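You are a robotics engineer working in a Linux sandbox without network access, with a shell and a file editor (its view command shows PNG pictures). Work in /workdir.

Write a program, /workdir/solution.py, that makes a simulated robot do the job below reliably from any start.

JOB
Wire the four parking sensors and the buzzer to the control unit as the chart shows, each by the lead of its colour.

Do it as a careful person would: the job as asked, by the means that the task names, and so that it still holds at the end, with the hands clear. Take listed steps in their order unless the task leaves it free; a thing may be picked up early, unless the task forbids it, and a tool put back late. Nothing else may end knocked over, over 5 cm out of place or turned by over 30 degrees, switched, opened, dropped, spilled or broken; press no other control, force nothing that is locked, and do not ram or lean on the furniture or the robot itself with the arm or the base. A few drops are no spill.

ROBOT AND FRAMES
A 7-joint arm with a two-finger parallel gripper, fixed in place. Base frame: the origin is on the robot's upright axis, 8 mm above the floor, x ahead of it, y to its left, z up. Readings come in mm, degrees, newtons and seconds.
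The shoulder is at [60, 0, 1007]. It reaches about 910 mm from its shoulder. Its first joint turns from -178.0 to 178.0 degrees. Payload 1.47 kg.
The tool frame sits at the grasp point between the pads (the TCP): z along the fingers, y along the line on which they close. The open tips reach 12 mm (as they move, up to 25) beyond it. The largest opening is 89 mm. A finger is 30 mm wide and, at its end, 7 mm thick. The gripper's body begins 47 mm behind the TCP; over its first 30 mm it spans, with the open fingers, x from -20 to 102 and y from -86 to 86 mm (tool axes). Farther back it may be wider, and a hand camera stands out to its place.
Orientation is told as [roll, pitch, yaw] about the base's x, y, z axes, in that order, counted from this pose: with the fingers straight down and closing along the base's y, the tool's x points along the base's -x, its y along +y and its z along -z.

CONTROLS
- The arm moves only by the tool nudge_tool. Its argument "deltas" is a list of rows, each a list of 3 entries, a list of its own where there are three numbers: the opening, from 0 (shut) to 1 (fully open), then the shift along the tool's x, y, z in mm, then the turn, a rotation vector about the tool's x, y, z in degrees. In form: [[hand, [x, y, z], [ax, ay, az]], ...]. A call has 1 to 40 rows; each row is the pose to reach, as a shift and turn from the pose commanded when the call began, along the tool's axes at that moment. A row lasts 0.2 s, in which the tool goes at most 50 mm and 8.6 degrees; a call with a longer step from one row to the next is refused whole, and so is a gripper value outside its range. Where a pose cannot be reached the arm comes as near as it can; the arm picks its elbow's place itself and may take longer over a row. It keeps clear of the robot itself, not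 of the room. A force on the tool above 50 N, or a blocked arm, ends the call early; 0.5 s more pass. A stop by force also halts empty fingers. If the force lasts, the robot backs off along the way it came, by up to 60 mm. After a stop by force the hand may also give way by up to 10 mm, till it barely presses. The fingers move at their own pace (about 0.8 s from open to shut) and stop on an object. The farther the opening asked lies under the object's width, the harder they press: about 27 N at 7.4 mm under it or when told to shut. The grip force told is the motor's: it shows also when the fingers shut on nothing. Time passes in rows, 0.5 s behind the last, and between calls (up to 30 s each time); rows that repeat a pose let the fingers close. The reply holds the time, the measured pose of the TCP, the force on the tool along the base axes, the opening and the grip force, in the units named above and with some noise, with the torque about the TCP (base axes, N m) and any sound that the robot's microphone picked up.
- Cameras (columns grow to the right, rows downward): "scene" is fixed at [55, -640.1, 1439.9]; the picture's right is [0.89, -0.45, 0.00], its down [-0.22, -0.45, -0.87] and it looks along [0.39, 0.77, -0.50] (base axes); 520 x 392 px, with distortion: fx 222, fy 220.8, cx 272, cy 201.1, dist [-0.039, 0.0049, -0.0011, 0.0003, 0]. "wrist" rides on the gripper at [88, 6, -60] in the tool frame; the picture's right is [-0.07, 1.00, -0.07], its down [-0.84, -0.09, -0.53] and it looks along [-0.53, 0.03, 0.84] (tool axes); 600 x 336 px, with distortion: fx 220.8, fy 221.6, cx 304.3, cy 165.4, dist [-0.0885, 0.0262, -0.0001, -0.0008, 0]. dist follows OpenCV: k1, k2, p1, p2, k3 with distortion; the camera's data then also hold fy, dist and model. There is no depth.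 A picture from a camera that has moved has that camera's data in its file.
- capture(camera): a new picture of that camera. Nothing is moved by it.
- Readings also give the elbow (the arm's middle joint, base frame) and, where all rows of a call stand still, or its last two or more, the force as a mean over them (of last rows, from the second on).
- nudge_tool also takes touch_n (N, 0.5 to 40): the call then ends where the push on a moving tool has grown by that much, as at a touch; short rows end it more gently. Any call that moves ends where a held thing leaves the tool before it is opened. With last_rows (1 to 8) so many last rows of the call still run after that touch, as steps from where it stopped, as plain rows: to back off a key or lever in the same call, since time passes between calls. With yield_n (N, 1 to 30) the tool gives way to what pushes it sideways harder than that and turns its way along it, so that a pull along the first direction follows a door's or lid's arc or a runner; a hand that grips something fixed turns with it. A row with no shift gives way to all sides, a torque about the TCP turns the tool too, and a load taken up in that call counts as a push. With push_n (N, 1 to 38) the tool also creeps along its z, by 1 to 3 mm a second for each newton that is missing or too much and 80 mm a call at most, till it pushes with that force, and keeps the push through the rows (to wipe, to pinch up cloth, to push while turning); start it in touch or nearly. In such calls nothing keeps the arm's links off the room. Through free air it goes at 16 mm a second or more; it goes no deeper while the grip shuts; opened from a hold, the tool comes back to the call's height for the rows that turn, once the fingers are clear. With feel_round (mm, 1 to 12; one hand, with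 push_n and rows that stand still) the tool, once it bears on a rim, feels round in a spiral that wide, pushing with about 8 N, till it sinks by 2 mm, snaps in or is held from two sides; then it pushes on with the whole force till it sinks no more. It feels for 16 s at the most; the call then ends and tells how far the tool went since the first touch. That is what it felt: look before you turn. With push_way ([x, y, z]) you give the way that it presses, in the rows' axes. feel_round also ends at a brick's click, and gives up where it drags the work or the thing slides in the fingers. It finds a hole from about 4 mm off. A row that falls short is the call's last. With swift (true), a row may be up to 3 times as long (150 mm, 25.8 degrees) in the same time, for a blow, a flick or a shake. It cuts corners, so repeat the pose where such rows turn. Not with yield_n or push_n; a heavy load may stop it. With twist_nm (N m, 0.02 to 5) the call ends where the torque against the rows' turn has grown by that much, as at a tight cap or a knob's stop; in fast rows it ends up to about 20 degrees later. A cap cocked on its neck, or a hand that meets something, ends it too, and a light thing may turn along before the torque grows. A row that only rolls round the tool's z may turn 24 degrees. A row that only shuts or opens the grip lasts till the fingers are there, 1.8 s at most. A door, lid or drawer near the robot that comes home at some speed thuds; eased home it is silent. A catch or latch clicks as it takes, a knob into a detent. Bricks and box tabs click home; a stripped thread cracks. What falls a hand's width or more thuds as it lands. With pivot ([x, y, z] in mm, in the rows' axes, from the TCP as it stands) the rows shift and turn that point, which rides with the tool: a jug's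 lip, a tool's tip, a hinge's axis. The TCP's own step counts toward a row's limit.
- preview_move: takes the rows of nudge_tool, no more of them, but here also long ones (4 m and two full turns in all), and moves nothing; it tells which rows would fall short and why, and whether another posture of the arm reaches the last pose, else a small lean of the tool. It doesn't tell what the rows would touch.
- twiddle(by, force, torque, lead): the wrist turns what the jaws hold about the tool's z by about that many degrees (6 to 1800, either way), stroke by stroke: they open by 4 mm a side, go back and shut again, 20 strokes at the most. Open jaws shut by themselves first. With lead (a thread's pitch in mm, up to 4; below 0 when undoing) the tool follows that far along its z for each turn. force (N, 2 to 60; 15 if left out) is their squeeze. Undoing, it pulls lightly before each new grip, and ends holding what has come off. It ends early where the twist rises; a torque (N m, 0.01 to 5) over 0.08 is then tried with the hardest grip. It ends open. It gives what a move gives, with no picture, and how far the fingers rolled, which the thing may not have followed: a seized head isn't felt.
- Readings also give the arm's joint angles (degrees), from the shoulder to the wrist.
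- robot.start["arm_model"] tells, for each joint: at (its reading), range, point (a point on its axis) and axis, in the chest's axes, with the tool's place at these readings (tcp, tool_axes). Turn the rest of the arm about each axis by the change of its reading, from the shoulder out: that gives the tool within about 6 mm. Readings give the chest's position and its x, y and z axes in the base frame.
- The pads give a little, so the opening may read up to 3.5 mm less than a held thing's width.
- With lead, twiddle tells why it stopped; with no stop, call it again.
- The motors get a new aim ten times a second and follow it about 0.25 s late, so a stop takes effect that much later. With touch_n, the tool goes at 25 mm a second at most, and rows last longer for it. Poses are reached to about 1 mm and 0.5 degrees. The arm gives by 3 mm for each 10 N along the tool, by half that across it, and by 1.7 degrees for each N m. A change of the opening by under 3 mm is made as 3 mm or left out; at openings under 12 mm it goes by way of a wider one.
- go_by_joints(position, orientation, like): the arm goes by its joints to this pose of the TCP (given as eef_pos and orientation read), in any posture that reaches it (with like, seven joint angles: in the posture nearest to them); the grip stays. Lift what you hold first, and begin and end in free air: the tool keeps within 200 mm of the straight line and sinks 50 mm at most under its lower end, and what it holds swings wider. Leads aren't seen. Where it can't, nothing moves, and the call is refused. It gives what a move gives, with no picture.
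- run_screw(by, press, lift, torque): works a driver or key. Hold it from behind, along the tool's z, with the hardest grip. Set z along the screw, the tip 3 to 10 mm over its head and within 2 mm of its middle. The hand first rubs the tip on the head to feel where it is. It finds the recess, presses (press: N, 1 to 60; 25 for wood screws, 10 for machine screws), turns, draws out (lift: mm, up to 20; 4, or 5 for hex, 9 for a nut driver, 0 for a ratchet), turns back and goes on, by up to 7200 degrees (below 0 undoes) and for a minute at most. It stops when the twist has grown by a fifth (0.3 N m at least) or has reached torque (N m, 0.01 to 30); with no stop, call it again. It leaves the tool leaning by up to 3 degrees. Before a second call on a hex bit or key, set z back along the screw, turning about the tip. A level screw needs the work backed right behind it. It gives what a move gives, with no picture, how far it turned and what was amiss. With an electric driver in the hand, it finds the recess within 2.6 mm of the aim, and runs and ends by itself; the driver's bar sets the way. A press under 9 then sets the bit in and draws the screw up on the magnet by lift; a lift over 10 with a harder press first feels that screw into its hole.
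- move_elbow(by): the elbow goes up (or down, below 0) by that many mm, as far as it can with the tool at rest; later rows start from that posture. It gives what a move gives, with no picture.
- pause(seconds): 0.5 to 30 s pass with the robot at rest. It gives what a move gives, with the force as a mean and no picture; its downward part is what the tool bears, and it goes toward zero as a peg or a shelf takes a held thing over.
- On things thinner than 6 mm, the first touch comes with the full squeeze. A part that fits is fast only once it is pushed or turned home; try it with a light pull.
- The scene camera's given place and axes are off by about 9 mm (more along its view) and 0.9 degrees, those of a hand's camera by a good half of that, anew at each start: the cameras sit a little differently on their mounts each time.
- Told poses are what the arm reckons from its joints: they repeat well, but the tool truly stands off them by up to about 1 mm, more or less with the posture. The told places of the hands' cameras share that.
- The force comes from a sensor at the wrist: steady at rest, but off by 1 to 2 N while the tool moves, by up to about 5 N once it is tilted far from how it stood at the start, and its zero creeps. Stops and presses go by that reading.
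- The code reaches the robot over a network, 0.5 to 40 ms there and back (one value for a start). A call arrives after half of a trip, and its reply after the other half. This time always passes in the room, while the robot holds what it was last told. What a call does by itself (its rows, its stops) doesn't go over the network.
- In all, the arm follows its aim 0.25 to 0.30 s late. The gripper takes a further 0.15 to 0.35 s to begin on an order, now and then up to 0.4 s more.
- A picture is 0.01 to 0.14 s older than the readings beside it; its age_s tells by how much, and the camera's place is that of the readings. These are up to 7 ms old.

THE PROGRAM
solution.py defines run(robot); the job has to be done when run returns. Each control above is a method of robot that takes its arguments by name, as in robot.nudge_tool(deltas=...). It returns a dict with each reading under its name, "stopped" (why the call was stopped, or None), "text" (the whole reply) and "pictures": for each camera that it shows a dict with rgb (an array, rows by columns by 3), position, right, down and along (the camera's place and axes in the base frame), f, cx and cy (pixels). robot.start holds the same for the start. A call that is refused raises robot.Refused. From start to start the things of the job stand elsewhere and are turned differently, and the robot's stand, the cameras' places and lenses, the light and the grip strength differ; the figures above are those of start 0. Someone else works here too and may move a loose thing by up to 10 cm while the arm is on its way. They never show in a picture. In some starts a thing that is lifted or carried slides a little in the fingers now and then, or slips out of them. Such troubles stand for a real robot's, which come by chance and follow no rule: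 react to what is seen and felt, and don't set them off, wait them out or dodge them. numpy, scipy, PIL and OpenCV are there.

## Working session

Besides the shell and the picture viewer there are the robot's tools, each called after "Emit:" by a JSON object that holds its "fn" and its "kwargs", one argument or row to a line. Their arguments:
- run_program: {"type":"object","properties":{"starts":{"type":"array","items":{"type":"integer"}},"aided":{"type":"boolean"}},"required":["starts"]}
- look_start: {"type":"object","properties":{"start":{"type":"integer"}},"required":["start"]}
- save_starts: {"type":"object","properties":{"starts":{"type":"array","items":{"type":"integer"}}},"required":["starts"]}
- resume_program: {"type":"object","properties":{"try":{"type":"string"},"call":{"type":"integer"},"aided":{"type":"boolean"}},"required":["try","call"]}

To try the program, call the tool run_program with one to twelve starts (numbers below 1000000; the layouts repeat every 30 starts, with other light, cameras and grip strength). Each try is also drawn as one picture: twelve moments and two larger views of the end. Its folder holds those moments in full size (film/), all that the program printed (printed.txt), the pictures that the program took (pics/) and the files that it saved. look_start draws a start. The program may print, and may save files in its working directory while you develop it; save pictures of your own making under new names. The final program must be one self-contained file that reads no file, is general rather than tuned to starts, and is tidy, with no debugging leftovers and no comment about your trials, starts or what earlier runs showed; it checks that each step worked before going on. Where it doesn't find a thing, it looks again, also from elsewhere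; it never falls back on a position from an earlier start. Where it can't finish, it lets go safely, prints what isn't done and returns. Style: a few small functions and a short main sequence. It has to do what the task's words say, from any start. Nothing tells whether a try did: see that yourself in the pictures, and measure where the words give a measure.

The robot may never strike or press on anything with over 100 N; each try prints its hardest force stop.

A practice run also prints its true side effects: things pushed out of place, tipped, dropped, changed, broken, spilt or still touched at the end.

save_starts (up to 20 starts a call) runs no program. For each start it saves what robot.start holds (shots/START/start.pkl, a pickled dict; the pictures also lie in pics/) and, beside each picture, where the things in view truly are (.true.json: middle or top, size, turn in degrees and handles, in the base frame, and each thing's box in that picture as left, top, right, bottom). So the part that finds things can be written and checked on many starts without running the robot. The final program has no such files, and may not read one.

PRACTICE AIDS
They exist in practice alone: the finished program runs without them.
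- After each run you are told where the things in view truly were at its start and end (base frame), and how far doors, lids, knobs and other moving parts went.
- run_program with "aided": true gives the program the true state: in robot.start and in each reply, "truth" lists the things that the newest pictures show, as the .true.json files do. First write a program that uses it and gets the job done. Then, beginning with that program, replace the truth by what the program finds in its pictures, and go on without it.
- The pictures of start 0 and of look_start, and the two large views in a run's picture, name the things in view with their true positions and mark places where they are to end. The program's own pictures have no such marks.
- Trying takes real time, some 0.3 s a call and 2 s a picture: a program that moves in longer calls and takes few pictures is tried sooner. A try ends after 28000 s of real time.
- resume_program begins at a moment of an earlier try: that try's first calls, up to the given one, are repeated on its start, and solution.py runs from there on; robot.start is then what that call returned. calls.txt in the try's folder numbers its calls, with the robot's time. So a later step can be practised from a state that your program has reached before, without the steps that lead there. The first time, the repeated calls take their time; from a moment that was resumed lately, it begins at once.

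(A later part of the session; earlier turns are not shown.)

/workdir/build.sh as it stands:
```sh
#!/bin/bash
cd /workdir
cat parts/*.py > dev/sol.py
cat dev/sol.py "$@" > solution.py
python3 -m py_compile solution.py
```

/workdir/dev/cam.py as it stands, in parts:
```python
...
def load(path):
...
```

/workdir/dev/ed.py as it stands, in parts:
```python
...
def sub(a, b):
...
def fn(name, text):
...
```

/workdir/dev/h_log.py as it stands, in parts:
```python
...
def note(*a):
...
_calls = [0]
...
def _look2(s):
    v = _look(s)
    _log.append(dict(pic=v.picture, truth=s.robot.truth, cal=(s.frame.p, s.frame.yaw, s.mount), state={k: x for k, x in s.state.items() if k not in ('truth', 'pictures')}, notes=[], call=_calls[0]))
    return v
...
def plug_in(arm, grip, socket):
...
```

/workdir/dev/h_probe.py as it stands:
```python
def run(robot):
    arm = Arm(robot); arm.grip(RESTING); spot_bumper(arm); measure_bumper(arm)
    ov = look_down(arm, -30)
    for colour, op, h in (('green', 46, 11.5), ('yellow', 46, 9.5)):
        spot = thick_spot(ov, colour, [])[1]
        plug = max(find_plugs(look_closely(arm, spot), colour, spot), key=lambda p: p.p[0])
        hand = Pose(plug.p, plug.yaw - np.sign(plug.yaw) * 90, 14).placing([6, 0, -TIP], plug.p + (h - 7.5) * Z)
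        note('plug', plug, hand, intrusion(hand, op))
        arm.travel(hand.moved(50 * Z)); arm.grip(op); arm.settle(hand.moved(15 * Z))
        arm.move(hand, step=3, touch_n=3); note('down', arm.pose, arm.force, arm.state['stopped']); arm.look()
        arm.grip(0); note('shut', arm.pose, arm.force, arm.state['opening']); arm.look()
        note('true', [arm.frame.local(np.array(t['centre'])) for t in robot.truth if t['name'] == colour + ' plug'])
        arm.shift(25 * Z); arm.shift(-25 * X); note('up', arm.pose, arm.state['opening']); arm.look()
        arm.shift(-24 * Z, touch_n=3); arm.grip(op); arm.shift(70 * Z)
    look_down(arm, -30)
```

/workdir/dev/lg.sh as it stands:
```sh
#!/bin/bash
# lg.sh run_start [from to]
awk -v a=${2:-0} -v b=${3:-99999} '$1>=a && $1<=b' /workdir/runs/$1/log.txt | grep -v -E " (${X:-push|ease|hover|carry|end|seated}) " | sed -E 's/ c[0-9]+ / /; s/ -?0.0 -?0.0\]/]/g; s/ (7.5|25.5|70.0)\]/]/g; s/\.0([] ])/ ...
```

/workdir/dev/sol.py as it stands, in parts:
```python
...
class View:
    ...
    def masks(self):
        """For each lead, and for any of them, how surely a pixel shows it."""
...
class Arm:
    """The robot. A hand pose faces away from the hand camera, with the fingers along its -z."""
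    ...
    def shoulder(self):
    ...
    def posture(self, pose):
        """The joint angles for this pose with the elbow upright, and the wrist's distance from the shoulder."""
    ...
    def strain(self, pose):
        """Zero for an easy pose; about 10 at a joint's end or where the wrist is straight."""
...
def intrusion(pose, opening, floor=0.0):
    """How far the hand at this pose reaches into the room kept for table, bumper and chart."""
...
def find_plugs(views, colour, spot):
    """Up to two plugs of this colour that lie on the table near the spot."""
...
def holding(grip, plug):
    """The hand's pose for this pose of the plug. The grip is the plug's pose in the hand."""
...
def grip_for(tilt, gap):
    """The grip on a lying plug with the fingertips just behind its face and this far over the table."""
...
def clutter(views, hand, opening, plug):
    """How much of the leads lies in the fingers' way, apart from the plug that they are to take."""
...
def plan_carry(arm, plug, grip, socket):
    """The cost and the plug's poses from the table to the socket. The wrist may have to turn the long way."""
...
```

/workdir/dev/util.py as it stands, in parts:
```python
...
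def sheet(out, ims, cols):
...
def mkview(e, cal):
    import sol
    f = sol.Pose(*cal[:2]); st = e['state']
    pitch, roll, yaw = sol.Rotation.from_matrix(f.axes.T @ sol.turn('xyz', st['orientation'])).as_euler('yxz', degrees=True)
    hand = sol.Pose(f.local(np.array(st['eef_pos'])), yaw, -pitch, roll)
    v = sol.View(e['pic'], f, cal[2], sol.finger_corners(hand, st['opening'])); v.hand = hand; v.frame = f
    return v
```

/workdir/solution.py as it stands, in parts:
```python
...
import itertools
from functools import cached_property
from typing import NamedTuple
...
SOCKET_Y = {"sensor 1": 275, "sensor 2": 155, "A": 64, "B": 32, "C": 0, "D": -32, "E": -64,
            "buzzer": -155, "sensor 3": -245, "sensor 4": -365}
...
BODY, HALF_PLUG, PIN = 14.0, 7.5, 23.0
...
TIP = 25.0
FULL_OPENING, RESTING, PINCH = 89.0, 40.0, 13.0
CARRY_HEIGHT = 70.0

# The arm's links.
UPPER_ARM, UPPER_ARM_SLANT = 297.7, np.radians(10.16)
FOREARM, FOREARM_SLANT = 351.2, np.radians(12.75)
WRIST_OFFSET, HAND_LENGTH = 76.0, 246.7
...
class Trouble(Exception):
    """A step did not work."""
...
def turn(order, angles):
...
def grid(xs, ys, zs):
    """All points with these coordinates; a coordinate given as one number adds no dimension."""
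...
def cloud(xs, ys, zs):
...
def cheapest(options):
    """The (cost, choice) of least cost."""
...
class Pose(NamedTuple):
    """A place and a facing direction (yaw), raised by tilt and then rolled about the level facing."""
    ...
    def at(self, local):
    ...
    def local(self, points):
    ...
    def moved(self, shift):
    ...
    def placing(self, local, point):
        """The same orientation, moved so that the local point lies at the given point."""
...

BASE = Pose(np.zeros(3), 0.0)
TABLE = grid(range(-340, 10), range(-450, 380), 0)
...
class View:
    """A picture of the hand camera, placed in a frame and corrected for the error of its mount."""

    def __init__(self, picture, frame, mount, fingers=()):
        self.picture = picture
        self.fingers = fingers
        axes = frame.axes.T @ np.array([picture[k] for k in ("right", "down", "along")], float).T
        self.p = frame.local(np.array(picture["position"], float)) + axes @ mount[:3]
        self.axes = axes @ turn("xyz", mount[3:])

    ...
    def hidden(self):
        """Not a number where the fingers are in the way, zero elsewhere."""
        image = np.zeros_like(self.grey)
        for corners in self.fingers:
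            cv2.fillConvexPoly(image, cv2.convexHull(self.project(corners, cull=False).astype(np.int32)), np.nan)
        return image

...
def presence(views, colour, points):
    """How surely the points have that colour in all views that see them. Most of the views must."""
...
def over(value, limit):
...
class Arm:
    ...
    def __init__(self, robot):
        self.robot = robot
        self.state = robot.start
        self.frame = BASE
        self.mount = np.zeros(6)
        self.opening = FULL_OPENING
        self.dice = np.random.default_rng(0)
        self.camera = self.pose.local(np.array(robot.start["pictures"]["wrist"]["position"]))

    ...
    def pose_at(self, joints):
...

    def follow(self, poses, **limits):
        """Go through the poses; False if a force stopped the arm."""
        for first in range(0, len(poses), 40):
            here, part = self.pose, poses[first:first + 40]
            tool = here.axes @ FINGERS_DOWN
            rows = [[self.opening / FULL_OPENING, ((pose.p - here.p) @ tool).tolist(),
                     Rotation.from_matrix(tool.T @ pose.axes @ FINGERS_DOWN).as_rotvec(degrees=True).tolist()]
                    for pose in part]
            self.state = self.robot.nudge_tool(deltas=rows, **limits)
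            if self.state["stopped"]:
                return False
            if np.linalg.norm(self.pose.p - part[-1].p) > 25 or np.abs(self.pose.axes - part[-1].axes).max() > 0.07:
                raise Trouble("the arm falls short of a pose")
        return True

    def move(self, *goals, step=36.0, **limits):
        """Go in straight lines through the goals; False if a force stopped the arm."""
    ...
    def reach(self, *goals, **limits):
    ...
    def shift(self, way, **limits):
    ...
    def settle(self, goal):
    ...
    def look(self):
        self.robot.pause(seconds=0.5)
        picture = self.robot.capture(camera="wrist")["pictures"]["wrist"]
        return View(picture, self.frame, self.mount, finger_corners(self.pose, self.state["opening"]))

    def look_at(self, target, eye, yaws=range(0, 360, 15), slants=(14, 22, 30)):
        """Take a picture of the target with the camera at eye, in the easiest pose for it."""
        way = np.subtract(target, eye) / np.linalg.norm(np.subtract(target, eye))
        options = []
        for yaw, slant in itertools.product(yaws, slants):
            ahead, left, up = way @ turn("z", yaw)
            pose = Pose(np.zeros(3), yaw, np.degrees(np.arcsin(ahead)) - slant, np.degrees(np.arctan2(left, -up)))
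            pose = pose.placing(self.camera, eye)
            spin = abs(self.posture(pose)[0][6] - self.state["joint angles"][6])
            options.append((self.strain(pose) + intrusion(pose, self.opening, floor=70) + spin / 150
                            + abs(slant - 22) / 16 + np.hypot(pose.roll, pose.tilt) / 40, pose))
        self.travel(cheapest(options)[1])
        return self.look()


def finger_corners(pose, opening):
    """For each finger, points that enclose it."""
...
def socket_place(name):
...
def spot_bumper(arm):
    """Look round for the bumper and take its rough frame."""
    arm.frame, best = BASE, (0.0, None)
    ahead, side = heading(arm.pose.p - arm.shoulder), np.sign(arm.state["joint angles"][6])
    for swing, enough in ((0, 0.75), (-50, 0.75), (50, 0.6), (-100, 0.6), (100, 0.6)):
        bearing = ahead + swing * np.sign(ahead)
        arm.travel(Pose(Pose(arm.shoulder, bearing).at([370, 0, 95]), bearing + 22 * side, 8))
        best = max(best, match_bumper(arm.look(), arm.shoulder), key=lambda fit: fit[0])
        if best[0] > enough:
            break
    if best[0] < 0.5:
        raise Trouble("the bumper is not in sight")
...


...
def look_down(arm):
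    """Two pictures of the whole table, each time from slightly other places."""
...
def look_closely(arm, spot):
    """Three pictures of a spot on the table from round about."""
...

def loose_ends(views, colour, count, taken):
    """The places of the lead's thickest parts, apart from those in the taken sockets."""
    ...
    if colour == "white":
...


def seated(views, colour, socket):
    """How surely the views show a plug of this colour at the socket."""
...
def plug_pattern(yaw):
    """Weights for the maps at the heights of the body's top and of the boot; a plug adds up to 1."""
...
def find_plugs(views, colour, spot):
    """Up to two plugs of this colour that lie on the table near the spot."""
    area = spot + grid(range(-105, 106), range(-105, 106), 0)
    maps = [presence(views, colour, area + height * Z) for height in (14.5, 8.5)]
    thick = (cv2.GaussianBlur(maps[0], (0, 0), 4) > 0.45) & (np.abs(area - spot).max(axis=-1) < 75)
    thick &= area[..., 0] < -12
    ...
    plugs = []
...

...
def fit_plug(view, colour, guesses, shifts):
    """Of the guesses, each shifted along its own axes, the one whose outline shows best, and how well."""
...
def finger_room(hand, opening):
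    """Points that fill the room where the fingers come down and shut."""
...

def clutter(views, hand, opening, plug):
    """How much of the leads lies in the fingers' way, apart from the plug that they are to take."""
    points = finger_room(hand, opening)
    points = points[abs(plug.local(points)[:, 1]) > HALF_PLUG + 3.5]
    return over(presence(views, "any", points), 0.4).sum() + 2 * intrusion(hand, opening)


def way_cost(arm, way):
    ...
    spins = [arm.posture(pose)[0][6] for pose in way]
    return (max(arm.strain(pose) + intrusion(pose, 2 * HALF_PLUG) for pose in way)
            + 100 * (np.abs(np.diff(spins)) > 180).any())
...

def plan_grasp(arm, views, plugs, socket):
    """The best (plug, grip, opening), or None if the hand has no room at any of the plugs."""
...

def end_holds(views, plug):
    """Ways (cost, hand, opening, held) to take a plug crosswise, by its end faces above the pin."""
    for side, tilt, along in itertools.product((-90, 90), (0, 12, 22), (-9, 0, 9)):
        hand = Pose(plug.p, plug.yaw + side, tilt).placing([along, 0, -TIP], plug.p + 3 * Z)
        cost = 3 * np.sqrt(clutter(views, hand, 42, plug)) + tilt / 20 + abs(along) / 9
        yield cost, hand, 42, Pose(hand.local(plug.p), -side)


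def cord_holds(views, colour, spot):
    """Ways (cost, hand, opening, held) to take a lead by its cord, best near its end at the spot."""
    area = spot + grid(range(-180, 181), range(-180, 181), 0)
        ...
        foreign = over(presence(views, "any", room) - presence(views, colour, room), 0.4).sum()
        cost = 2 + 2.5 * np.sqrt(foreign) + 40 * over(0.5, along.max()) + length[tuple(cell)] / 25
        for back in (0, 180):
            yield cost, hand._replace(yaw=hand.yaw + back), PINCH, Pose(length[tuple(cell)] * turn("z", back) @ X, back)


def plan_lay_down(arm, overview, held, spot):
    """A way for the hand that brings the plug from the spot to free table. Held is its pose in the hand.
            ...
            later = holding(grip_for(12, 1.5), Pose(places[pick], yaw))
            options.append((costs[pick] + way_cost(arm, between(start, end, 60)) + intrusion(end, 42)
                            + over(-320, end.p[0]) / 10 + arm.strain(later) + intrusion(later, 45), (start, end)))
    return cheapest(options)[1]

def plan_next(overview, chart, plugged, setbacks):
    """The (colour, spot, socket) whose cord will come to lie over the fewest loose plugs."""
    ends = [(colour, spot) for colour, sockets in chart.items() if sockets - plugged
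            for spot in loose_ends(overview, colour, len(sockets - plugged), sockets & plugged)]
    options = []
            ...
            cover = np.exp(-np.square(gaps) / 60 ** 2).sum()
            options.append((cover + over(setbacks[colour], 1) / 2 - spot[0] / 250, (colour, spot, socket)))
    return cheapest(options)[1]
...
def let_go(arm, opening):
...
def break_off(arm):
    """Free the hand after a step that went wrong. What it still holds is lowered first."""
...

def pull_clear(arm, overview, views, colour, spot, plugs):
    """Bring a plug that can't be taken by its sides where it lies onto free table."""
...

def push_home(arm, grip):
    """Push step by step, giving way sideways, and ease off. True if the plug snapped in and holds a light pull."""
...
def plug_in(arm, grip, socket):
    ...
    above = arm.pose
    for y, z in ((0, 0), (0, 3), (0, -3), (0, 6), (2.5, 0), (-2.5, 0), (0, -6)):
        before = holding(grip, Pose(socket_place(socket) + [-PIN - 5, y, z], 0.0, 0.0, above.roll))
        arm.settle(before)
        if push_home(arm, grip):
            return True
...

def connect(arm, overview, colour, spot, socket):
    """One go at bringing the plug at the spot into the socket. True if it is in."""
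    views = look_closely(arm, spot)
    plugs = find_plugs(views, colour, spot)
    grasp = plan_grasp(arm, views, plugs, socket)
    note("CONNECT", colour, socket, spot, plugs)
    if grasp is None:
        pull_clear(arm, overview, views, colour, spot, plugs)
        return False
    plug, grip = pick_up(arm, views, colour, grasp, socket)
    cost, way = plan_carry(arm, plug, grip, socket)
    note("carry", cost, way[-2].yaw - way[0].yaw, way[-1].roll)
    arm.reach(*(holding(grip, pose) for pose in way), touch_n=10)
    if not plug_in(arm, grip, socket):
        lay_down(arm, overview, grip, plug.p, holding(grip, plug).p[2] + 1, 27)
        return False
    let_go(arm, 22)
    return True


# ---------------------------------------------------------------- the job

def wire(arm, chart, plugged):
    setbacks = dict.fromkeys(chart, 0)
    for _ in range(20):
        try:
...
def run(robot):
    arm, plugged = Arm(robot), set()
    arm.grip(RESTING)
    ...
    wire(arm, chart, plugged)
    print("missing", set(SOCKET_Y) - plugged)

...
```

View /workdir/v/a.png

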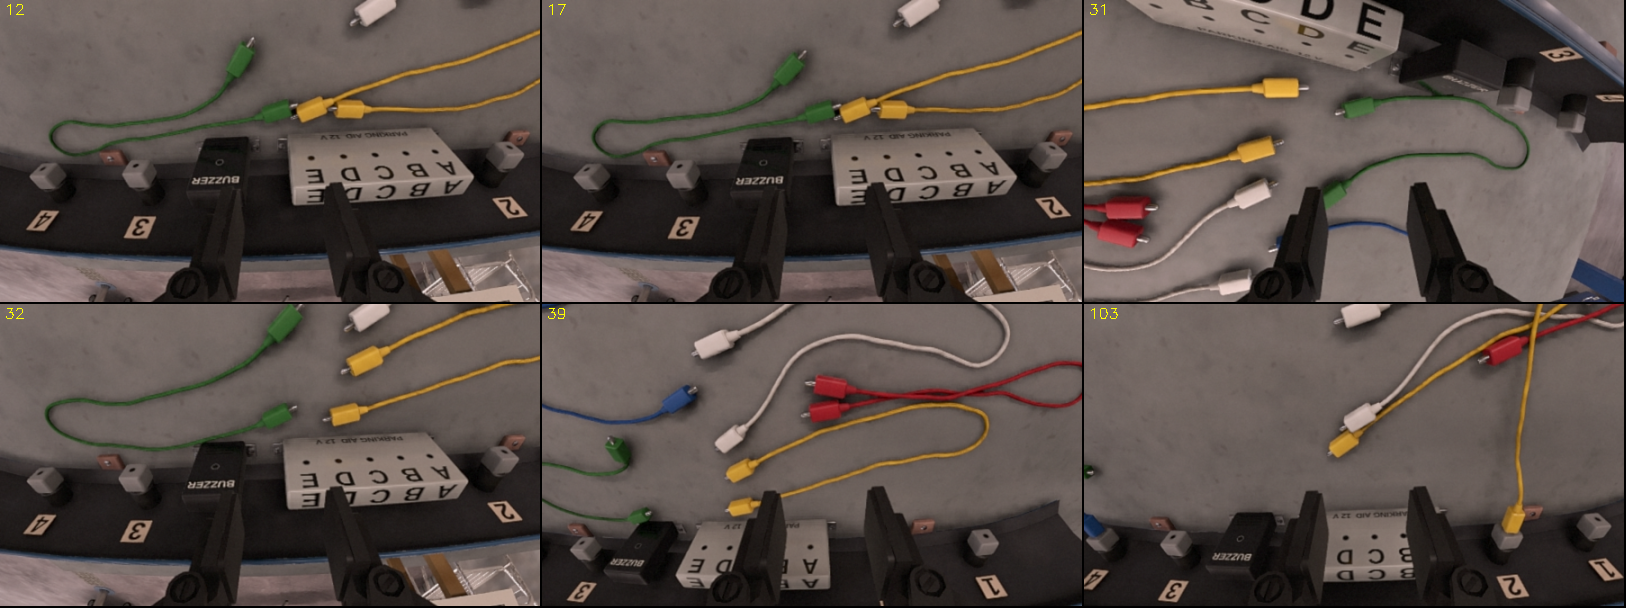

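```bash
cd /workdir/dev; cat > rep.py <<'E'
from util import *
import sol, types, sys
from sol import *
sol.note=lambda *a: None
class Run:
    def __init__(s,name):
        s.L=pickle.load(open(glob.glob('/workdir/runs/'+name+'/log.pkl')[0],'rb'))
        n=int(name.split('start')[1]); s.st=s.L[0].get('start') or pickle.load(open('/workdir/shots/%d/start.pkl'%n,'rb'))
    def V(s,k): return mkview(s.L[k],s.L[k]['cal'])
    def arm(s,k):
        a=Arm(types.SimpleNamespace(start=s.st)); a.frame=s.V(k).frame; a.mount=s.L[k]['cal'][2]; a.state=s.L[k]['state']; a.plugged=set(s.L[k].get('plugged',())); return a
    def events(s,tag):
        return [(k,n) for k,e in enumerate(s.L) for n in e['notes'] if n[0]==tag]
E
python3 - <<'E'
from rep import *
for name in ('017_start5','017_start6','017_start10'):
  R=Run(name); print(name, R.arm(20).shoulder.round())
  P={k for k,_ in R.events('pinch')}; last=set()
  for k,n in R.events('CONNECT'):
    if k not in P: continue
    _,colour,socket,spot,_=n; views=[R.V(j) for j in (k-2,k-1,k)]; arm=R.arm(k)
    for plug in find_plugs(views,colour,spot):
        key=(colour,*(plug.p//8))
        if key in last: continue
        last.add(key)
        g=grip_for(12,1.5); h=holding(g,plug); h4=holding(grip_for(6,4),plug)
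        print(k,colour,socket,plug.p[:2],plug.yaw,'clut %.1f %.1f intr %.0f strain %.1f carry %.1f'%(clutter(views,h,27,plug),clutter(views,h4,21,plug),intrusion(h,21),arm.strain(h),plan_carry(arm,plug,g,socket)[0]), arm.posture(h)[0][6].round())
E
cd ..; X='push|ease|hover|carry|end|seated|grasp' dev/lg.sh 017_start10;  X='push|ease|hover|carry|end|seated|grasp' dev/lg.sh 017_start6 | grep -B2 -E 'TROUBLE|MISS'
```

```text
017_start5 [-535. -357.  263.]
13 green sensor 3 [-33. -96.] 105 clut 82.7 72.1 intr 38 strain 0.0 carry 19.0 84.0
13 green sensor 3 [ -87. -125.] 140 clut 42.6 34.8 intr 21 strain 0.0 carry 7.0 52.0
18 green sensor 3 [-33. -97.] 105 clut 82.7 72.1 intr 38 strain 0.0 carry 19.0 84.0
18 green sensor 3 [ -79. -122.] 130 clut 32.5 26.0 intr 16 strain 0.0 carry 4.3 60.0
23 yellow sensor 2 [-34. -60.] -70 clut 60.6 60.1 intr 26 strain 0.0 carry 6.1 -65.0
23 yellow sensor 2 [-32. -21.] -95 clut 109.7 94.9 intr 35 strain 0.0 carry 15.7 -42.0
40 red sensor 1 [-172.   91.] -100 clut 188.7 138.9 intr 0 strain 0.0 carry 14.0 -23.0
40 red sensor 1 [-149.   86.] -80 clut 187.7 129.9 intr 0 strain 0.0 carry 13.7 -41.0
45 red sensor 1 [-168.   99.] -85 clut 157.2 160.9 intr 0 strain 0.0 carry 13.7 -36.0
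57 green sensor 3 [ -16. -169.] 110 clut 119.2 107.1 intr 57 strain 0.0 carry 37.2 72.0
62 red sensor 1 [-168.  107.] -85 clut 109.8 121.1 intr 0 strain 0.0 carry 13.7 -35.0
99 red sensor 1 [-150.   91.] -80 clut 119.1 111.1 intr 0 strain 0.0 carry 13.7 -41.0
99 red sensor 1 [-164.  112.] 135 clut 112.1 109.1 intr 0 strain 0.0 carry 22.5 80.0
104 white C [-127.  -11.] -60 clut 26.9 32.1 intr 0 strain 0.0 carry 1.0 -63.0
017_start6 [-578. -199.  268.]
13 green sensor 3 [ -19. -126.] 80 clut 94.1 90.5 intr 44 strain 0.0 carry 24.5 88.0
13 green sensor 3 [-56. -95.] 75 clut 17.1 14.9 intr 6 strain 0.0 carry 1.9 95.0
18 green sensor 3 [ -56. -107.] 75 clut 17.1 14.9 intr 6 strain 0.0 carry 1.9 93.0
77 green sensor 3 [ -56. -115.] 75 clut 17.1 14.9 intr 6 strain 0.0 carry 1.9 93.0
017_start10 [-600.  149.  264.]
13 yellow sensor 2 [-88.  51.] -95 clut 6.3 5.3 intr 0 strain 0.0 carry 3.4 -76.0
13 yellow sensor 2 [-46.  47.] -95 clut 48.6 41.0 intr 21 strain 0.0 carry 3.4 -78.0
  66 #13 CONNECT yellow sensor 2 -46 48 0 (<-88 51 -95> <-46 47 -95>)
  66 #13 pinch 9.40 (<-51 47 35 -5 12 0> 42 <-0.6 0 -27 -90>)
  85 #13 lay <-155 -21 15 12 0> -150 -20 42
 120 #18 CONNECT green sensor 3 -44 -56 0 (<-101 -58 95> <-44 -55 110>)
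 149 #20 inhand <4.2 0 -23 0 -12 0> -0.4 -0 0.7 0
 190 #25 CONNECT yellow sensor 2 -88 48 0 (<-86 46 -55> <-156 -14 -85>)
 218 #27 inhand <3.2 0 -25 0 -18 0> 2.2 -0.4 2.3 5
 226 #27 MISS
 265 #32 CONNECT red sensor 1 -142 30 0 (<-142 29 -70> <-100 -10 -90>)
 298 #34 inhand <4.1 0 -23 0 -12 0> 0.6 -0.5 0.6 2
 308 #34 MISS
 348 #39 CONNECT red B 4 308 0 ()
 348 #39 pinch 10.21 (<-55 241 70> 13.00 <204 0>)
 366 #39 lay <-200 72 50 0.1 0> -70 230 70
 409 #44 CONNECT red B 0 288 0 ()
 409 #44 pinch 5.87 (<-95 252 220> 13.00 <-95 180>)
 425 #44 TROUBLE the fingers did not get it
 449 #49 CONNECT yellow D 8 180 0 ()
 449 #49 pinch 10.09 (<-106 136 200> 13.00 <-198 180>)
 463 #49 TROUBLE the fingers did not get it
 488 #54 CONNECT yellow D 8 178 0 ()
 488 #54 pinch 11.26 (<-115 133 200> 13.00 <-193 180>)
 502 #54 TROUBLE the fingers did not get it
 526 #59 CONNECT green A 8 -274 0 ()
 526 #59 pinch 9.08 (<-62 -235 260> 13.00 <175 0>)
 536 #59 TROUBLE stopped in row 3: touch
 558 #64 CONNECT blue sensor 4 -146 -120 0 (<-146 -119 90>)
 587 #66 inhand <2.7 0 -26 0 -24 0> -0.5 0.1 0.7 -1
 626 #71 CONNECT green A 0 -270 0 ()
 626 #71 pinch 8.29 (<-80 -245 250> 13.00 <-157 180>)
 636 #71 TROUBLE the fingers came down on something
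 658 #76 CONNECT yellow D -108 -52 0 (<-107 -54 -50>)
 692 #78 inhand <3.4 0 -22 0 -12 0> -0.4 0.5 0.5 3
 730 #83 CONNECT red B 8 310 0 ()
 730 #83 pinch 12.16 (<-83 257 220> 13.00 <-245 180>)
 743 #83 lay <-257 81 -139 0.2 0> -70 240 69
 746 #83 TROUBLE stopped in row 2: touch
 773 #88 CONNECT green A -4 -270 0 ()
 773 #88 pinch 8.08 (<-76 -238 70> 13.00 <149 0>)
 787 #88 TROUBLE the fingers came down on something
 813 #93 CONNECT red B 8 312 0 ()
 813 #93 pinch 14.89 (<-51 240 310> 13.00 <-311 180>)
 828 #93 TROUBLE the fingers did not get it
 853 #98 CONNECT blue E -246 -170 0 (<-247 -170 85>)
 881 #100 inhand <4.7 0 -24 0 -12 0> -0.8 0.3 0.4 0
 919 #105 CONNECT green A -2 -272 0 ()
 919 #105 pinch 8.03 (<-59 -247 0> 13.00 <148 0>)
 936 #105 lay <-209 -350 20 -0.1 0> -70 -300 69
 938 #105 TROUBLE stopped in row 2: touch
 966 #110 CONNECT white C -246 -52 0 (<-299 -34 -150> <-247 -53 -125>)
 999 #112 inhand <4.4 -0 -22 0 -12 0> 0.1 -0.4 0.8 0
1038 #117 CONNECT white buzzer -236 -76 0 (<-235 -75 -110>)
1068 #119 inhand <4 -0 -22 0 -12 0> -0.4 -0.1 1.3 0
1108 #124 CONNECT red B 8 310 0 ()
1108 #124 pinch 16.61 (<-53 240 320> 13.00 <-309 180>)
1122 #124 TROUBLE the fingers did not get it
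  73 #13 CONNECT green sensor 3 -20 -126 0 (<-19 -126 80> <-56 -95 75>)
  73 #13 pinch 0.94 (<-56 -95 35 -15> 42 <0 0 -28 90>)
  88 #13 TROUBLE the fingers did not get it
 114 #18 CONNECT green sensor 3 -20 -126 0 (<-19 -125 80> <-56 -107 75>)
 114 #18 pinch 0.95 (<-56 -107 35 -15> 42 <0 0 -28 90>)
 130 #18 TROUBLE the fingers did not get it
 156 #23 CONNECT red sensor 1 -136 112 0 (<-195 140 -65> <-137 112 -115>)
 182 #25 inhand <4.3 0 -22 0 -12 0> 2.2 0 -1.4 0
 189 #25 MISS
 196 #25 MISS
 202 #25 MISS
 210 #25 MISS
 216 #25 MISS
 224 #25 MISS
 232 #25 MISS
--
 656 #72 CONNECT blue E 8 -388 0 ()
 656 #72 pinch 10.64 (<-142 -391 110> 13.00 <215 0>)
 667 #72 TROUBLE the fingers came down on something
 692 #77 CONNECT green sensor 3 -20 -126 0 (<-18 -125 80> <-56 -115 75>)
 692 #77 pinch 1.10 (<-56 -115 35 -15> 42 <0 0 -28 90>)
 706 #77 TROUBLE the fingers did not get it
--
 910 #101 CONNECT green A -80 -130 0 (<-79 -129 75>)
 948 #103 inhand <3.8 0 -22 0 -12 0> 0.3 0.1 -0.4 0
 957 #103 MISS
```

```bash
cd /workdir; X='hover|carry|seated|ease' dev/lg.sh 017_start6 182 218;  X='hover|carry|seated|ease|end' dev/lg.sh 017_start6 235 1100 | grep -A14 'CONNECT red sensor 1' | head -16; cd dev; python3 - <<'E'
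from rep import *
R=Run('017_start10'); ims=[]
for k in (11,12,13):
    v=R.V(k); ims.append(cv2.resize(np.vstack([u8(v.picture['rgb'][...,::-1].astype(float),.8), np.dstack([v.masks['white'],v.masks['any'],v.masks['any']]).__mul__(255).astype(np.uint8)]),None,fx=.8,fy=.8,interpolation=cv2.INTER_AREA))
sheet('/workdir/v/a.png',ims,3)
E
```

```text
 182 #25 inhand <4.3 0 -22 0 -12 0> 2.2 0 -1.4 0
 186 #25 push -1.1 0 -0.6 -2.2 274 45 False
 187 #25 push -4.4 -1.9 1 -0.9 275 44 False
 188 #25 push -12 -4.4 3.6 -1 275 44 False
 189 #25 MISS
 192 #25 push -1.7 0.6 -1.5 -2.1 274 47 False
 192 #25 push -6.9 -1.4 -0.3 -1.3 275 46 False
 194 #25 push -9.9 -2.1 -0.7 -0.3 275 45 False
 194 #25 push -12 -3.5 1.1 1.3 275 45 False
 196 #25 MISS
 199 #25 push -1.1 0.1 0.1 -2.5 274 42 False
 200 #25 push -9.1 -3.2 2.9 -2.5 274 42 False
 201 #25 push -14 -4.9 3.7 -2.5 275 41 False
 202 #25 MISS
 207 #25 push -1.9 -0.3 -0.4 -2.7 274 50 False
 208 #25 push -8.6 -2.1 1.5 -2.6 275 50 False
 209 #25 push -14 -3.3 2.8 -2.6 276 50 False
 210 #25 MISS
 213 #25 push -2.3 -0.1 0 -2.3 277 44 False
 214 #25 push -8.9 -4.2 2.5 -2.4 277 44 False
 215 #25 push -15 -5.6 3.7 -2.4 277 44 False
 216 #25 MISS
 269 #30 CONNECT red sensor 1 -166 178 0 (<-137 131 -100> <-164 179 -30>)
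 274 #31 grasp <-164 178 -32> g12 27
 293 #32 inhand <3.9 0 -22 0 -12 0> -0 -0.9 -0.8 0
 298 #32 push 0.4 -0.2 -0.1 -2.4 275 45 False
 299 #32 push -1.8 0.4 -0.4 0.5 275 45 False
 300 #32 push -8 -2.6 1.3 1.9 275 44 False
 300 #32 push -11 -3.6 2.1 2 275 44 False
 302 #32 push -13 -2.7 2.3 4 275 45 False
 302 #32 push -18 -5.2 4.3 4.8 274 45 False
 303 #32 push -17 -2.6 2.1 7.8 275 45 True
 304 #32 push -21 -4.3 2.7 9.1 275 45 True
 329 #37 CONNECT red B -138 140 0 (<-138 139 -90>)
 334 #38 grasp <-138 140 -92> g12 27
 355 #39 inhand <4.1 0 -22 0 -12 0> 1.4 -0.7 -1.6 0
 361 #39 push -0.4 0.2 0 -2.7 31 45 False
```

View /workdir/v/a.png

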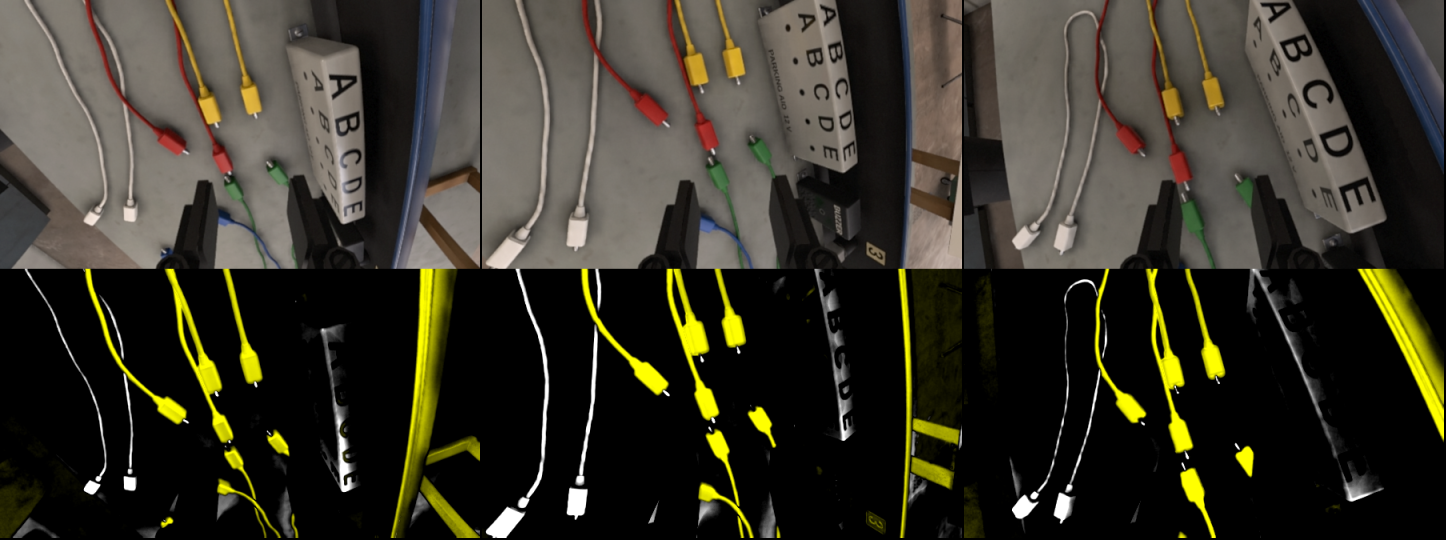

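```bash
cd /workdir; cat > dev/seat.py <<'E'
import re,glob,sys
on,off={}, {}
for f in glob.glob('/workdir/runs/%s_start*/log.txt'%sys.argv[1]):
    for l in open(f):
        if ' seated ' in l:
            for n,s,v in re.findall(r'(\w)(\*?)=([\d.]+)',l): (on if s else off).setdefault(n,[]).append(float(v))
for n in on: print(n,'on min %.2f med %.2f'%(min(on[n]),sorted(on[n])[len(on[n])//2]),'off max %.2f'%max(off[n]))
E
python3 dev/seat.py 017; cd dev; python3 - <<'E'
from ed import *
sub('''BASE = Pose(np.zeros(3), 0.0)''','''class Hold(NamedTuple):
    """A way to take a lead: the hand's pose, its opening before and after, and the plug's pose in the hand."""
    hand: Pose
    opening: float
    width: float
    grip: Pose


BASE = Pose(np.zeros(3), 0.0)''')
sub('''    def __init__(self, picture, frame, mount, fingers=()):
        self.picture = picture
        self.fingers = fingers
''','''    def __init__(self, picture, frame, mount, screens=()):
        self.picture = picture
        self.screens = screens
''')
sub('''"""Not a number where the fingers are in the way, zero elsewhere."""''','''"""Not a number where a screen (the corners of a known thing) is in the way, zero elsewhere."""''')
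sub("for corners in self.fingers:","for corners in self.screens:")
sub('''        self.dice = np.random.default_rng(0)
''','''        self.plugged = set()
        self.tried = []
        self.dice = np.random.default_rng(0)
''')
fn('travel','''
    def joint_way(self, goal):
        return [self.pose_at(joints) for joints in np.linspace(self.state["joint angles"], self.posture(goal)[0], 25)]

    def swing(self, goal):
        """Go to a pose by the joints."""
        orientation = Rotation.from_matrix(self.frame.axes @ goal.axes).as_euler("xyz", degrees=True)
        try:
            self.state = self.robot.go_by_joints(position=self.frame.at(goal.p).tolist(), orientation=orientation.tolist(),
                                                 like=self.posture(goal)[0].clip(-172, 172).tolist())
        except self.robot.Refused as refusal:
            note("REFUSED", refusal)
            self.move(*self.joint_way(goal))
        if self.state["stopped"]:
            raise Trouble(self.state["stopped"])

    def travel(self, goal):
        """Take the empty hand to a pose: up, across by the joints where that way is clear, and down."""
        for height in range(110, 500, 50):
            start, end = (pose.moved(over(height, pose.p[2]) * Z - over(pose.p[0], 20 - height / 2) * X)
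                          for pose in (self.pose, goal))
            if np.linalg.norm(start.p - self.pose.p) > 5:
                self.reach(start)
            if all(self.intrusion(pose, self.opening, floor=55) == 0 for pose in self.joint_way(end)):
                break
        self.swing(end)
        if np.linalg.norm(end.p - goal.p) > 1:
            self.reach(goal)
''')
sub('''        return View(picture, self.frame, self.mount, finger_corners(self.pose, self.state["opening"]))''','''        plugs = [socket_place(name) + cloud([-38, 2], [-11, 11], [-11, 11]) for name in self.plugged]
        return View(picture, self.frame, self.mount, plugs + finger_corners(self.pose, self.state["opening"]))''')
sub("self.strain(pose) + intrusion(pose","self.strain(pose) + self.intrusion(pose")
fn('intrusion','')
sub('''    def follow(self, poses''','''    def intrusion(self, pose, opening, floor=0.0):
        """How far the hand at this pose reaches into the room kept for table, bumper, chart and seated plugs."""
        heights, sides = np.add(HAND_PROFILE, [[0], [opening / 2]])
        x, y, z = pose.at(np.vstack([
            *(cloud([-15, 15], [-side, side], height) for height, side in zip(heights, sides)),
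            cloud([-25, 25], [-60, 60], 85), cloud([-108, -75], [-18, 18], [44, 80]), cloud(60, [-25, 25], [82, 130]),
            cloud([-45, 45], [-45, 45], [130, 200, 280])])).T
        limit = np.interp(z, [136, 140, 450], [16, 40, 110]) - 0.4 * over(abs(y + 45), 350)
        sockets = z < np.where(abs(y + 48) < 165, 84, 62)
        depths = [over(x, np.where(sockets, np.minimum(limit, -2), limit)).max(), over(floor, z).max()]
        for name in self.plugged:
            x, y, z = pose.local(socket_place(name) + cloud([-28, -14], [-HALF_PLUG, HALF_PLUG], HALF_PLUG)).T
            depths.append(np.min([18 - abs(x), np.interp(z, heights, sides) - abs(y), z + TIP], axis=0).max())
        return max(depths)

    def follow(self, poses''')
sub('''CARRY_HEIGHT = 70.0
''','''CARRY_HEIGHT = 70.0

# Heights over the grasp point, and how far the hand stands out beyond the pads there.
HAND_PROFILE = (-TIP, -6, 18, 26, 30, 34, 38, 41, 56), (8, 12, 19, 26, 33, 40, 47, 52, 52)
''')
fn('loose_ends','''
def loose_ends(views, colour, count):
    """The spots on the table under the lead's thickest loose parts."""
    space = TABLE[::2, ::2, None] + np.outer([12, 30, 48, 66], Z)
    thickness = cv2.GaussianBlur(presence(views, colour, space), (0, 0), 3) - space[..., 2] / 600
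    if colour == "white":
        thickness[space[..., 0] > -8 - 0.4 * space[..., 2]] = 0
    spots = []
    while len(spots) < count and thickness.max() > 0.1:
        note("end", colour, thickness.max(), space.reshape(-1, 3)[thickness.argmax()])
        spots.append(space.reshape(-1, 3)[thickness.argmax()] * [1, 1, 0])
        thickness[np.linalg.norm(TABLE[::2, ::2] - spots[-1], axis=-1) < 16] = 0
    return spots
''')
sub("area = spot + grid(range(-105, 106), range(-105, 106), 0)","area = spot + grid(range(-55, 56), range(-55, 56), 0)")
sub("(np.abs(area - spot).max(axis=-1) < 75)","(np.linalg.norm(area - spot, axis=-1) < 25)")
fn('clutter','''
def clutter(views, hand, opening, plug):
    """The cost of the leads in the fingers' way, apart from the plug that they are to take."""
    points = finger_room(hand, opening)
    points = points[abs(plug.local(points)[:, 1]) > HALF_PLUG + 3.5]
    return 3 * np.sqrt(over(presence(views, "any", points), 0.4).sum())
''')
sub("arm.strain(pose) + intrusion(pose, 2","arm.strain(pose) + arm.intrusion(pose, 2")
fn('plan_grasp','''
def side_holds(views, plug):
    """Ways (cost, hold) to take a plug by its sides, from behind. A leaning hand rolls it a little."""
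    for (tilt, gap), opening, roll in itertools.product(
            ((12, 1.5), (18, 1.5), (24, 1.5), (12, 4), (18, 4), (6, 1.5), (6, 4), (6, 6), (10, 6)), (27, 21), (0, -14, 14)):
        grip = grip_for(tilt, gap)
        hand = holding(grip, plug.moved(abs(roll) / 9 * Z)._replace(roll=roll))
        cost = abs(tilt - 13) / 8 + gap / 2 + abs(roll) / 5 + (27 - opening) / 12
        yield cost + clutter(views, hand, opening, plug), Hold(hand, opening, 14, grip)


def front_holds(views, plug):
    """Ways (cost, hold) to take a plug by its sides, with the camera over its pin."""
    for cost, hold in side_holds(views, plug._replace(yaw=plug.yaw + 180)):
        yield cost, hold._replace(grip=hold.grip._replace(yaw=180))
''')
fn('end_holds','''
def end_holds(views, plug):
    """Ways (cost, hold) to take a plug crosswise, by its end faces above the pin."""
    for side, tilt, along in itertools.product((-102, -90, -78, 78, 90, 102), (14, 24), (-8, 0, 8)):
        hand = Pose(plug.p, plug.yaw + side, tilt).placing([along, 0, -TIP], plug.p + 2.5 * Z)
        cost = 3 + abs(abs(side) - 90) / 6 + abs(along) / 4 - tilt / 24
        yield cost + clutter(views, hand, 42, plug), Hold(hand, 42, 28, Pose(hand.local(plug.p), -np.sign(side) * 90))
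''')
sub('"""Ways (cost, hand, opening, held) to take a lead','"""Ways (cost, hold) to take a lead')
sub('''            yield cost, hand._replace(yaw=hand.yaw + back), PINCH, Pose(length[tuple(cell)] * turn("z", back) @ X, back)
''','''            grip = Pose(length[tuple(cell)] * turn("z", back) @ X, back)
            yield cost, Hold(hand._replace(yaw=hand.yaw + back), PINCH, 4, grip)


def best_hold(arm, holds, limit):
    """The cheapest hold, counting the arm's trouble with it and like holds tried before. None above the limit."""
    options = []
    for cost, hold in holds:
        if cost < limit:
            tries = sum(np.linalg.norm(old.hand.p - hold.hand.p) < 18 for old in arm.tried if old.width == hold.width)
            options.append((cost + 2 * arm.strain(hold.hand) + 10 * arm.intrusion(hold.hand, hold.opening) + 7 * tries, hold))
    cost, hold = cheapest(options)
    note("hold", cost, hold and hold[:3], hold and hold.grip.p)
    return hold if cost < limit else None


def plan_grasp(arm, views, plug, socket):
    """The best hold with which the plug can go straight into the socket, or None."""
    carry = cache(lambda tilt: plan_carry(arm, plug, grip_for(tilt, 1.5), socket)[0])
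    return best_hold(arm, ((cost + 0.3 * carry(hold.hand.tilt), hold) for cost, hold in side_holds(views, plug)), 16)
''')
sub("from functools import cached_property","from functools import cache, cached_property")
sub("cost = 2 + 2.5 * np.sqrt(foreign)","cost = 3 + 2.5 * np.sqrt(foreign)")
sub("+ intrusion(end, 42)","+ arm.intrusion(end, 42)")
sub("+ intrusion(later, 45)","+ arm.intrusion(later, 45)")
fn('find_plugs','''
def find_plug(views, colour, spot):
    """The pose of the plug of this colour that lies on the table at the spot, or None."""
    area = spot + grid(range(-55, 56), range(-55, 56), 0)
    maps = np.float32(np.dstack([presence(views, colour, area + height * Z) for height in (14.5, 8.5)]))
    yaws = np.arange(-180, 180, 5)
    scores = np.array([cv2.matchTemplate(maps, np.float32(np.dstack(plug_pattern(yaw))), cv2.TM_CCORR) for yaw in yaws])
    yaw, i, j = np.unravel_index(scores.argmax(), scores.shape)
    note("find", scores.max(), scores[yaw - 36].max())
    return Pose(area[i + 30, j + 30] + HALF_PLUG * Z, yaws[yaw]) if scores.max() > 0.55 else None
''')
fn('take','''
def take(arm, hold):
    """Lower the open fingers, shut them and check that they hold a thing of the right width."""
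    arm.grip(hold.opening)
    arm.settle(hold.hand.moved(18 * Z))
    arm.move(hold.hand, step=5, touch_n=4)
    if arm.pose.p[2] > hold.hand.p[2] + 3.5:
        raise Trouble("the fingers came down on something")
    if abs(arm.grip(0) - hold.width) > 3:
        note("width", arm.state["opening"])
        arm.grip(hold.opening)
        raise Trouble("the fingers did not get it")
''')
fn('pick_up','''
def pick_up(arm, views, colour, plug, socket):
    """From just over the plug, look at it once more, and take it. Gives the hold as it came out."""
    view = arm.look()
    contrast, seen = fit_plug(view, colour, [plug._replace(yaw=plug.yaw + more) for more in range(-12, 13, 2)],
                              cloud(np.arange(-4, 4.1, 0.5), np.arange(-3, 3.1, 0.5), 0))
    note("hover", contrast, plug.local(seen.p), seen.yaw - plug.yaw)
    hold = plan_grasp(arm, [*views, view], seen, socket)
    if contrast < 0.25 or hold is None:
        raise Trouble("the plug does not lie as it seemed")
    take(arm, hold)
    return hold._replace(grip=hold.grip._replace(p=arm.pose.local(hold.hand.at(hold.grip.p)) * [1, 0, 1]))
''')
fn('lay_down','''
def lay_down(arm, overview, hold, spot):
    """Put what the hand took from the spot on a free part of the table."""
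    start, end = plan_lay_down(arm, overview, hold.grip, spot)
    note("lay", end, end.at(hold.grip.p))
    arm.reach(start, end, touch_n=10)
    arm.shift((hold.hand.p[2] + 1 - end.p[2]) * Z, step=5, touch_n=4)
    let_go(arm, hold.opening)
''')
fn('pull_clear','''
def pull_clear(arm, overview, views, colour, spot, plug):
    """Bring a plug that can't go from where it lies into its socket onto free table."""
    by_plug = [holds(views, plug) for holds in (side_holds, front_holds, end_holds) if plug]
    hold = best_hold(arm, itertools.chain(cord_holds(views, colour, spot), *by_plug), 40)
    note("pinch")
    if hold is None:
        raise Trouble("there is no room to take the lead")
    arm.tried.append(hold)
    arm.travel(hold.hand.moved(55 * Z))
    take(arm, hold)
    lay_down(arm, overview, hold, spot)
''')
fn('push_home','''
def push_home(arm):
    """Push step by step, giving way sideways, and ease off. True if the plug snapped in and holds a light pull."""
    rest, aim, snapped = arm.force, arm.pose.p, False
    depths = [aim[0]] * 2
    while len(depths) < 16 and depths[-1] < depths[0] + 19:
        step = 3.5 * X + 0.25 * (arm.force - rest) * [0, 1, 1]
        aim = aim + step
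        arm.shift(step)
        snapped |= "snap" in arm.state.get("heard", "")
        depths.append(arm.pose.p[0])
        note("push", arm.force - rest, depths[-1] - depths[0] - 5, arm.pose.p[1:], snapped)
        if (rest - arm.force)[0] > (20 if snapped else 32 if depths[-1] > depths[-3] + 0.5 else 13):
            break
    arm.shift(arm.pose.p - aim - 1.5 * X, step=5)
    note("ease", arm.force - rest)
    return snapped and "pop" not in arm.state.get("heard", "")
''')
sub("if push_home(arm, grip):","if push_home(arm):")
sub("((0, 0), (0, 3), (0, -3), (0, 6), (2.5, 0), (-2.5, 0), (0, -6))","((0, 1.2), (0, 4), (0, -1.5), (0, 7), (2.5, 1.5), (-2.5, 1.5), (0, -4))")
fn('connect','''
def connect(arm, overview, colour, spot, socket):
    """One go at bringing the plug at the spot into the socket."""
    views = look_closely(arm, spot)
    plug = find_plug(views, colour, spot)
    note("CONNECT", colour, socket, spot, plug)
    hold = plug and plan_grasp(arm, views, plug, socket)
    if hold is None:
        pull_clear(arm, overview, views, colour, spot, plug)
        return
    try:
        arm.travel(hold.hand.moved(55 * Z))
        hold = pick_up(arm, views, colour, plug, socket)
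    finally:
        arm.tried.append(hold)
    hand, grip = hold.hand, hold.grip
    cost, way = plan_carry(arm, Pose(hand.at(grip.p), hand.yaw, 0.0, hand.roll), grip, socket)
    note("carry", cost, way[-2].yaw - way[0].yaw, way[-1].roll)
    arm.reach(*(holding(grip, pose) for pose in way), touch_n=10)
    if plug_in(arm, grip, socket):
        arm.plugged.add(socket)
        let_go(arm, 22)
    else:
        lay_down(arm, overview, hold, spot)
''')
sub("loose_ends(overview, colour, len(sockets - plugged), sockets & plugged)","loose_ends(overview, colour, len(sockets - plugged))")
sub("over(setbacks[colour], 1) / 2","over(goes[colour], 3) / 3")
sub("def plan_next(overview, chart, plugged, setbacks):","def plan_next(overview, chart, plugged, goes):")
fn('wire','''
def check_sockets(arm, chart):
    """Forget which sockets were plugged, and see it anew."""
    arm.plugged = set()
    views = look_down(arm)
    note("seated", " ".join("%s*=%.2f" % (name[-1], seated(views, colour, name)) for colour in chart for name in sorted(chart[colour])))
    arm.plugged = {socket for colour in chart for socket in chart[colour] if seated(views, colour, socket) > 0.25}


def wire(arm, chart):
    goes = dict.fromkeys(chart, 0)
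    for _ in range(20):
        try:
            overview = look_down(arm)
            job = plan_next(overview, chart, arm.plugged, goes)
            if job:
                goes[job[0]] += 1
                connect(arm, overview, *job)
            if len(arm.plugged) == len(SOCKET_Y):
                check_sockets(arm, chart)
        except Trouble as trouble:
            note("TROUBLE", trouble)
            break_off(arm)
        if len(arm.plugged) == len(SOCKET_Y):
            return
''')
sub("arm, plugged = Arm(robot), set()","arm = Arm(robot)")
sub("wire(arm, chart, plugged)","wire(arm, chart)")
sub("set(SOCKET_Y) - plugged)","set(SOCKET_Y) - arm.plugged)")
sub("arm.travel(Pose(Pose(arm.shoulder, bearing)","arm.swing(Pose(Pose(arm.shoulder, bearing)")
s=open('h_log.py').read()
s=s.replace("notes=[], call=_calls[0]))","notes=[], call=_calls[0], plugged=set(s.plugged), start=None if _log else s.robot.start))").replace("[-900:]","[-300:]")
open('h_log.py','w').write(s)
s=open('util.py').read()
s=s.replace("sol.finger_corners(hand, st['opening']))","sol.finger_corners(hand, st['opening']) + [sol.socket_place(n) + sol.cloud([-38, 2], [-11, 11], [-11, 11]) for n in e.get('plugged', ())])")
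open('util.py','w').write(s)
E
cd ..; ./build.sh dev/h_log.py; python3 -m pyflakes solution.py 2>/dev/null | head; grep -n "[^.]intrusion(" solution.py
```

```text
3 on min 0.00 med 0.78 off max 0.16
2 on min 0.00 med 0.82 off max 0.02
1 on min 0.00 med 1.00 off max 0.00
4 on min 0.00 med 0.83 off max 0.00
D on min 0.75 med 0.82 off max 0.00
E on min 0.89 med 0.98 off max 0.00
C on min 0.91 med 1.00 off max 0.16
r on min 0.82 med 1.00 off max 0.00
B on min 0.91 med 0.94 off max 0.00
A on min 0.97 med 0.98 off max 0.00
275:    def intrusion(self, pose, opening, floor=0.0):
```

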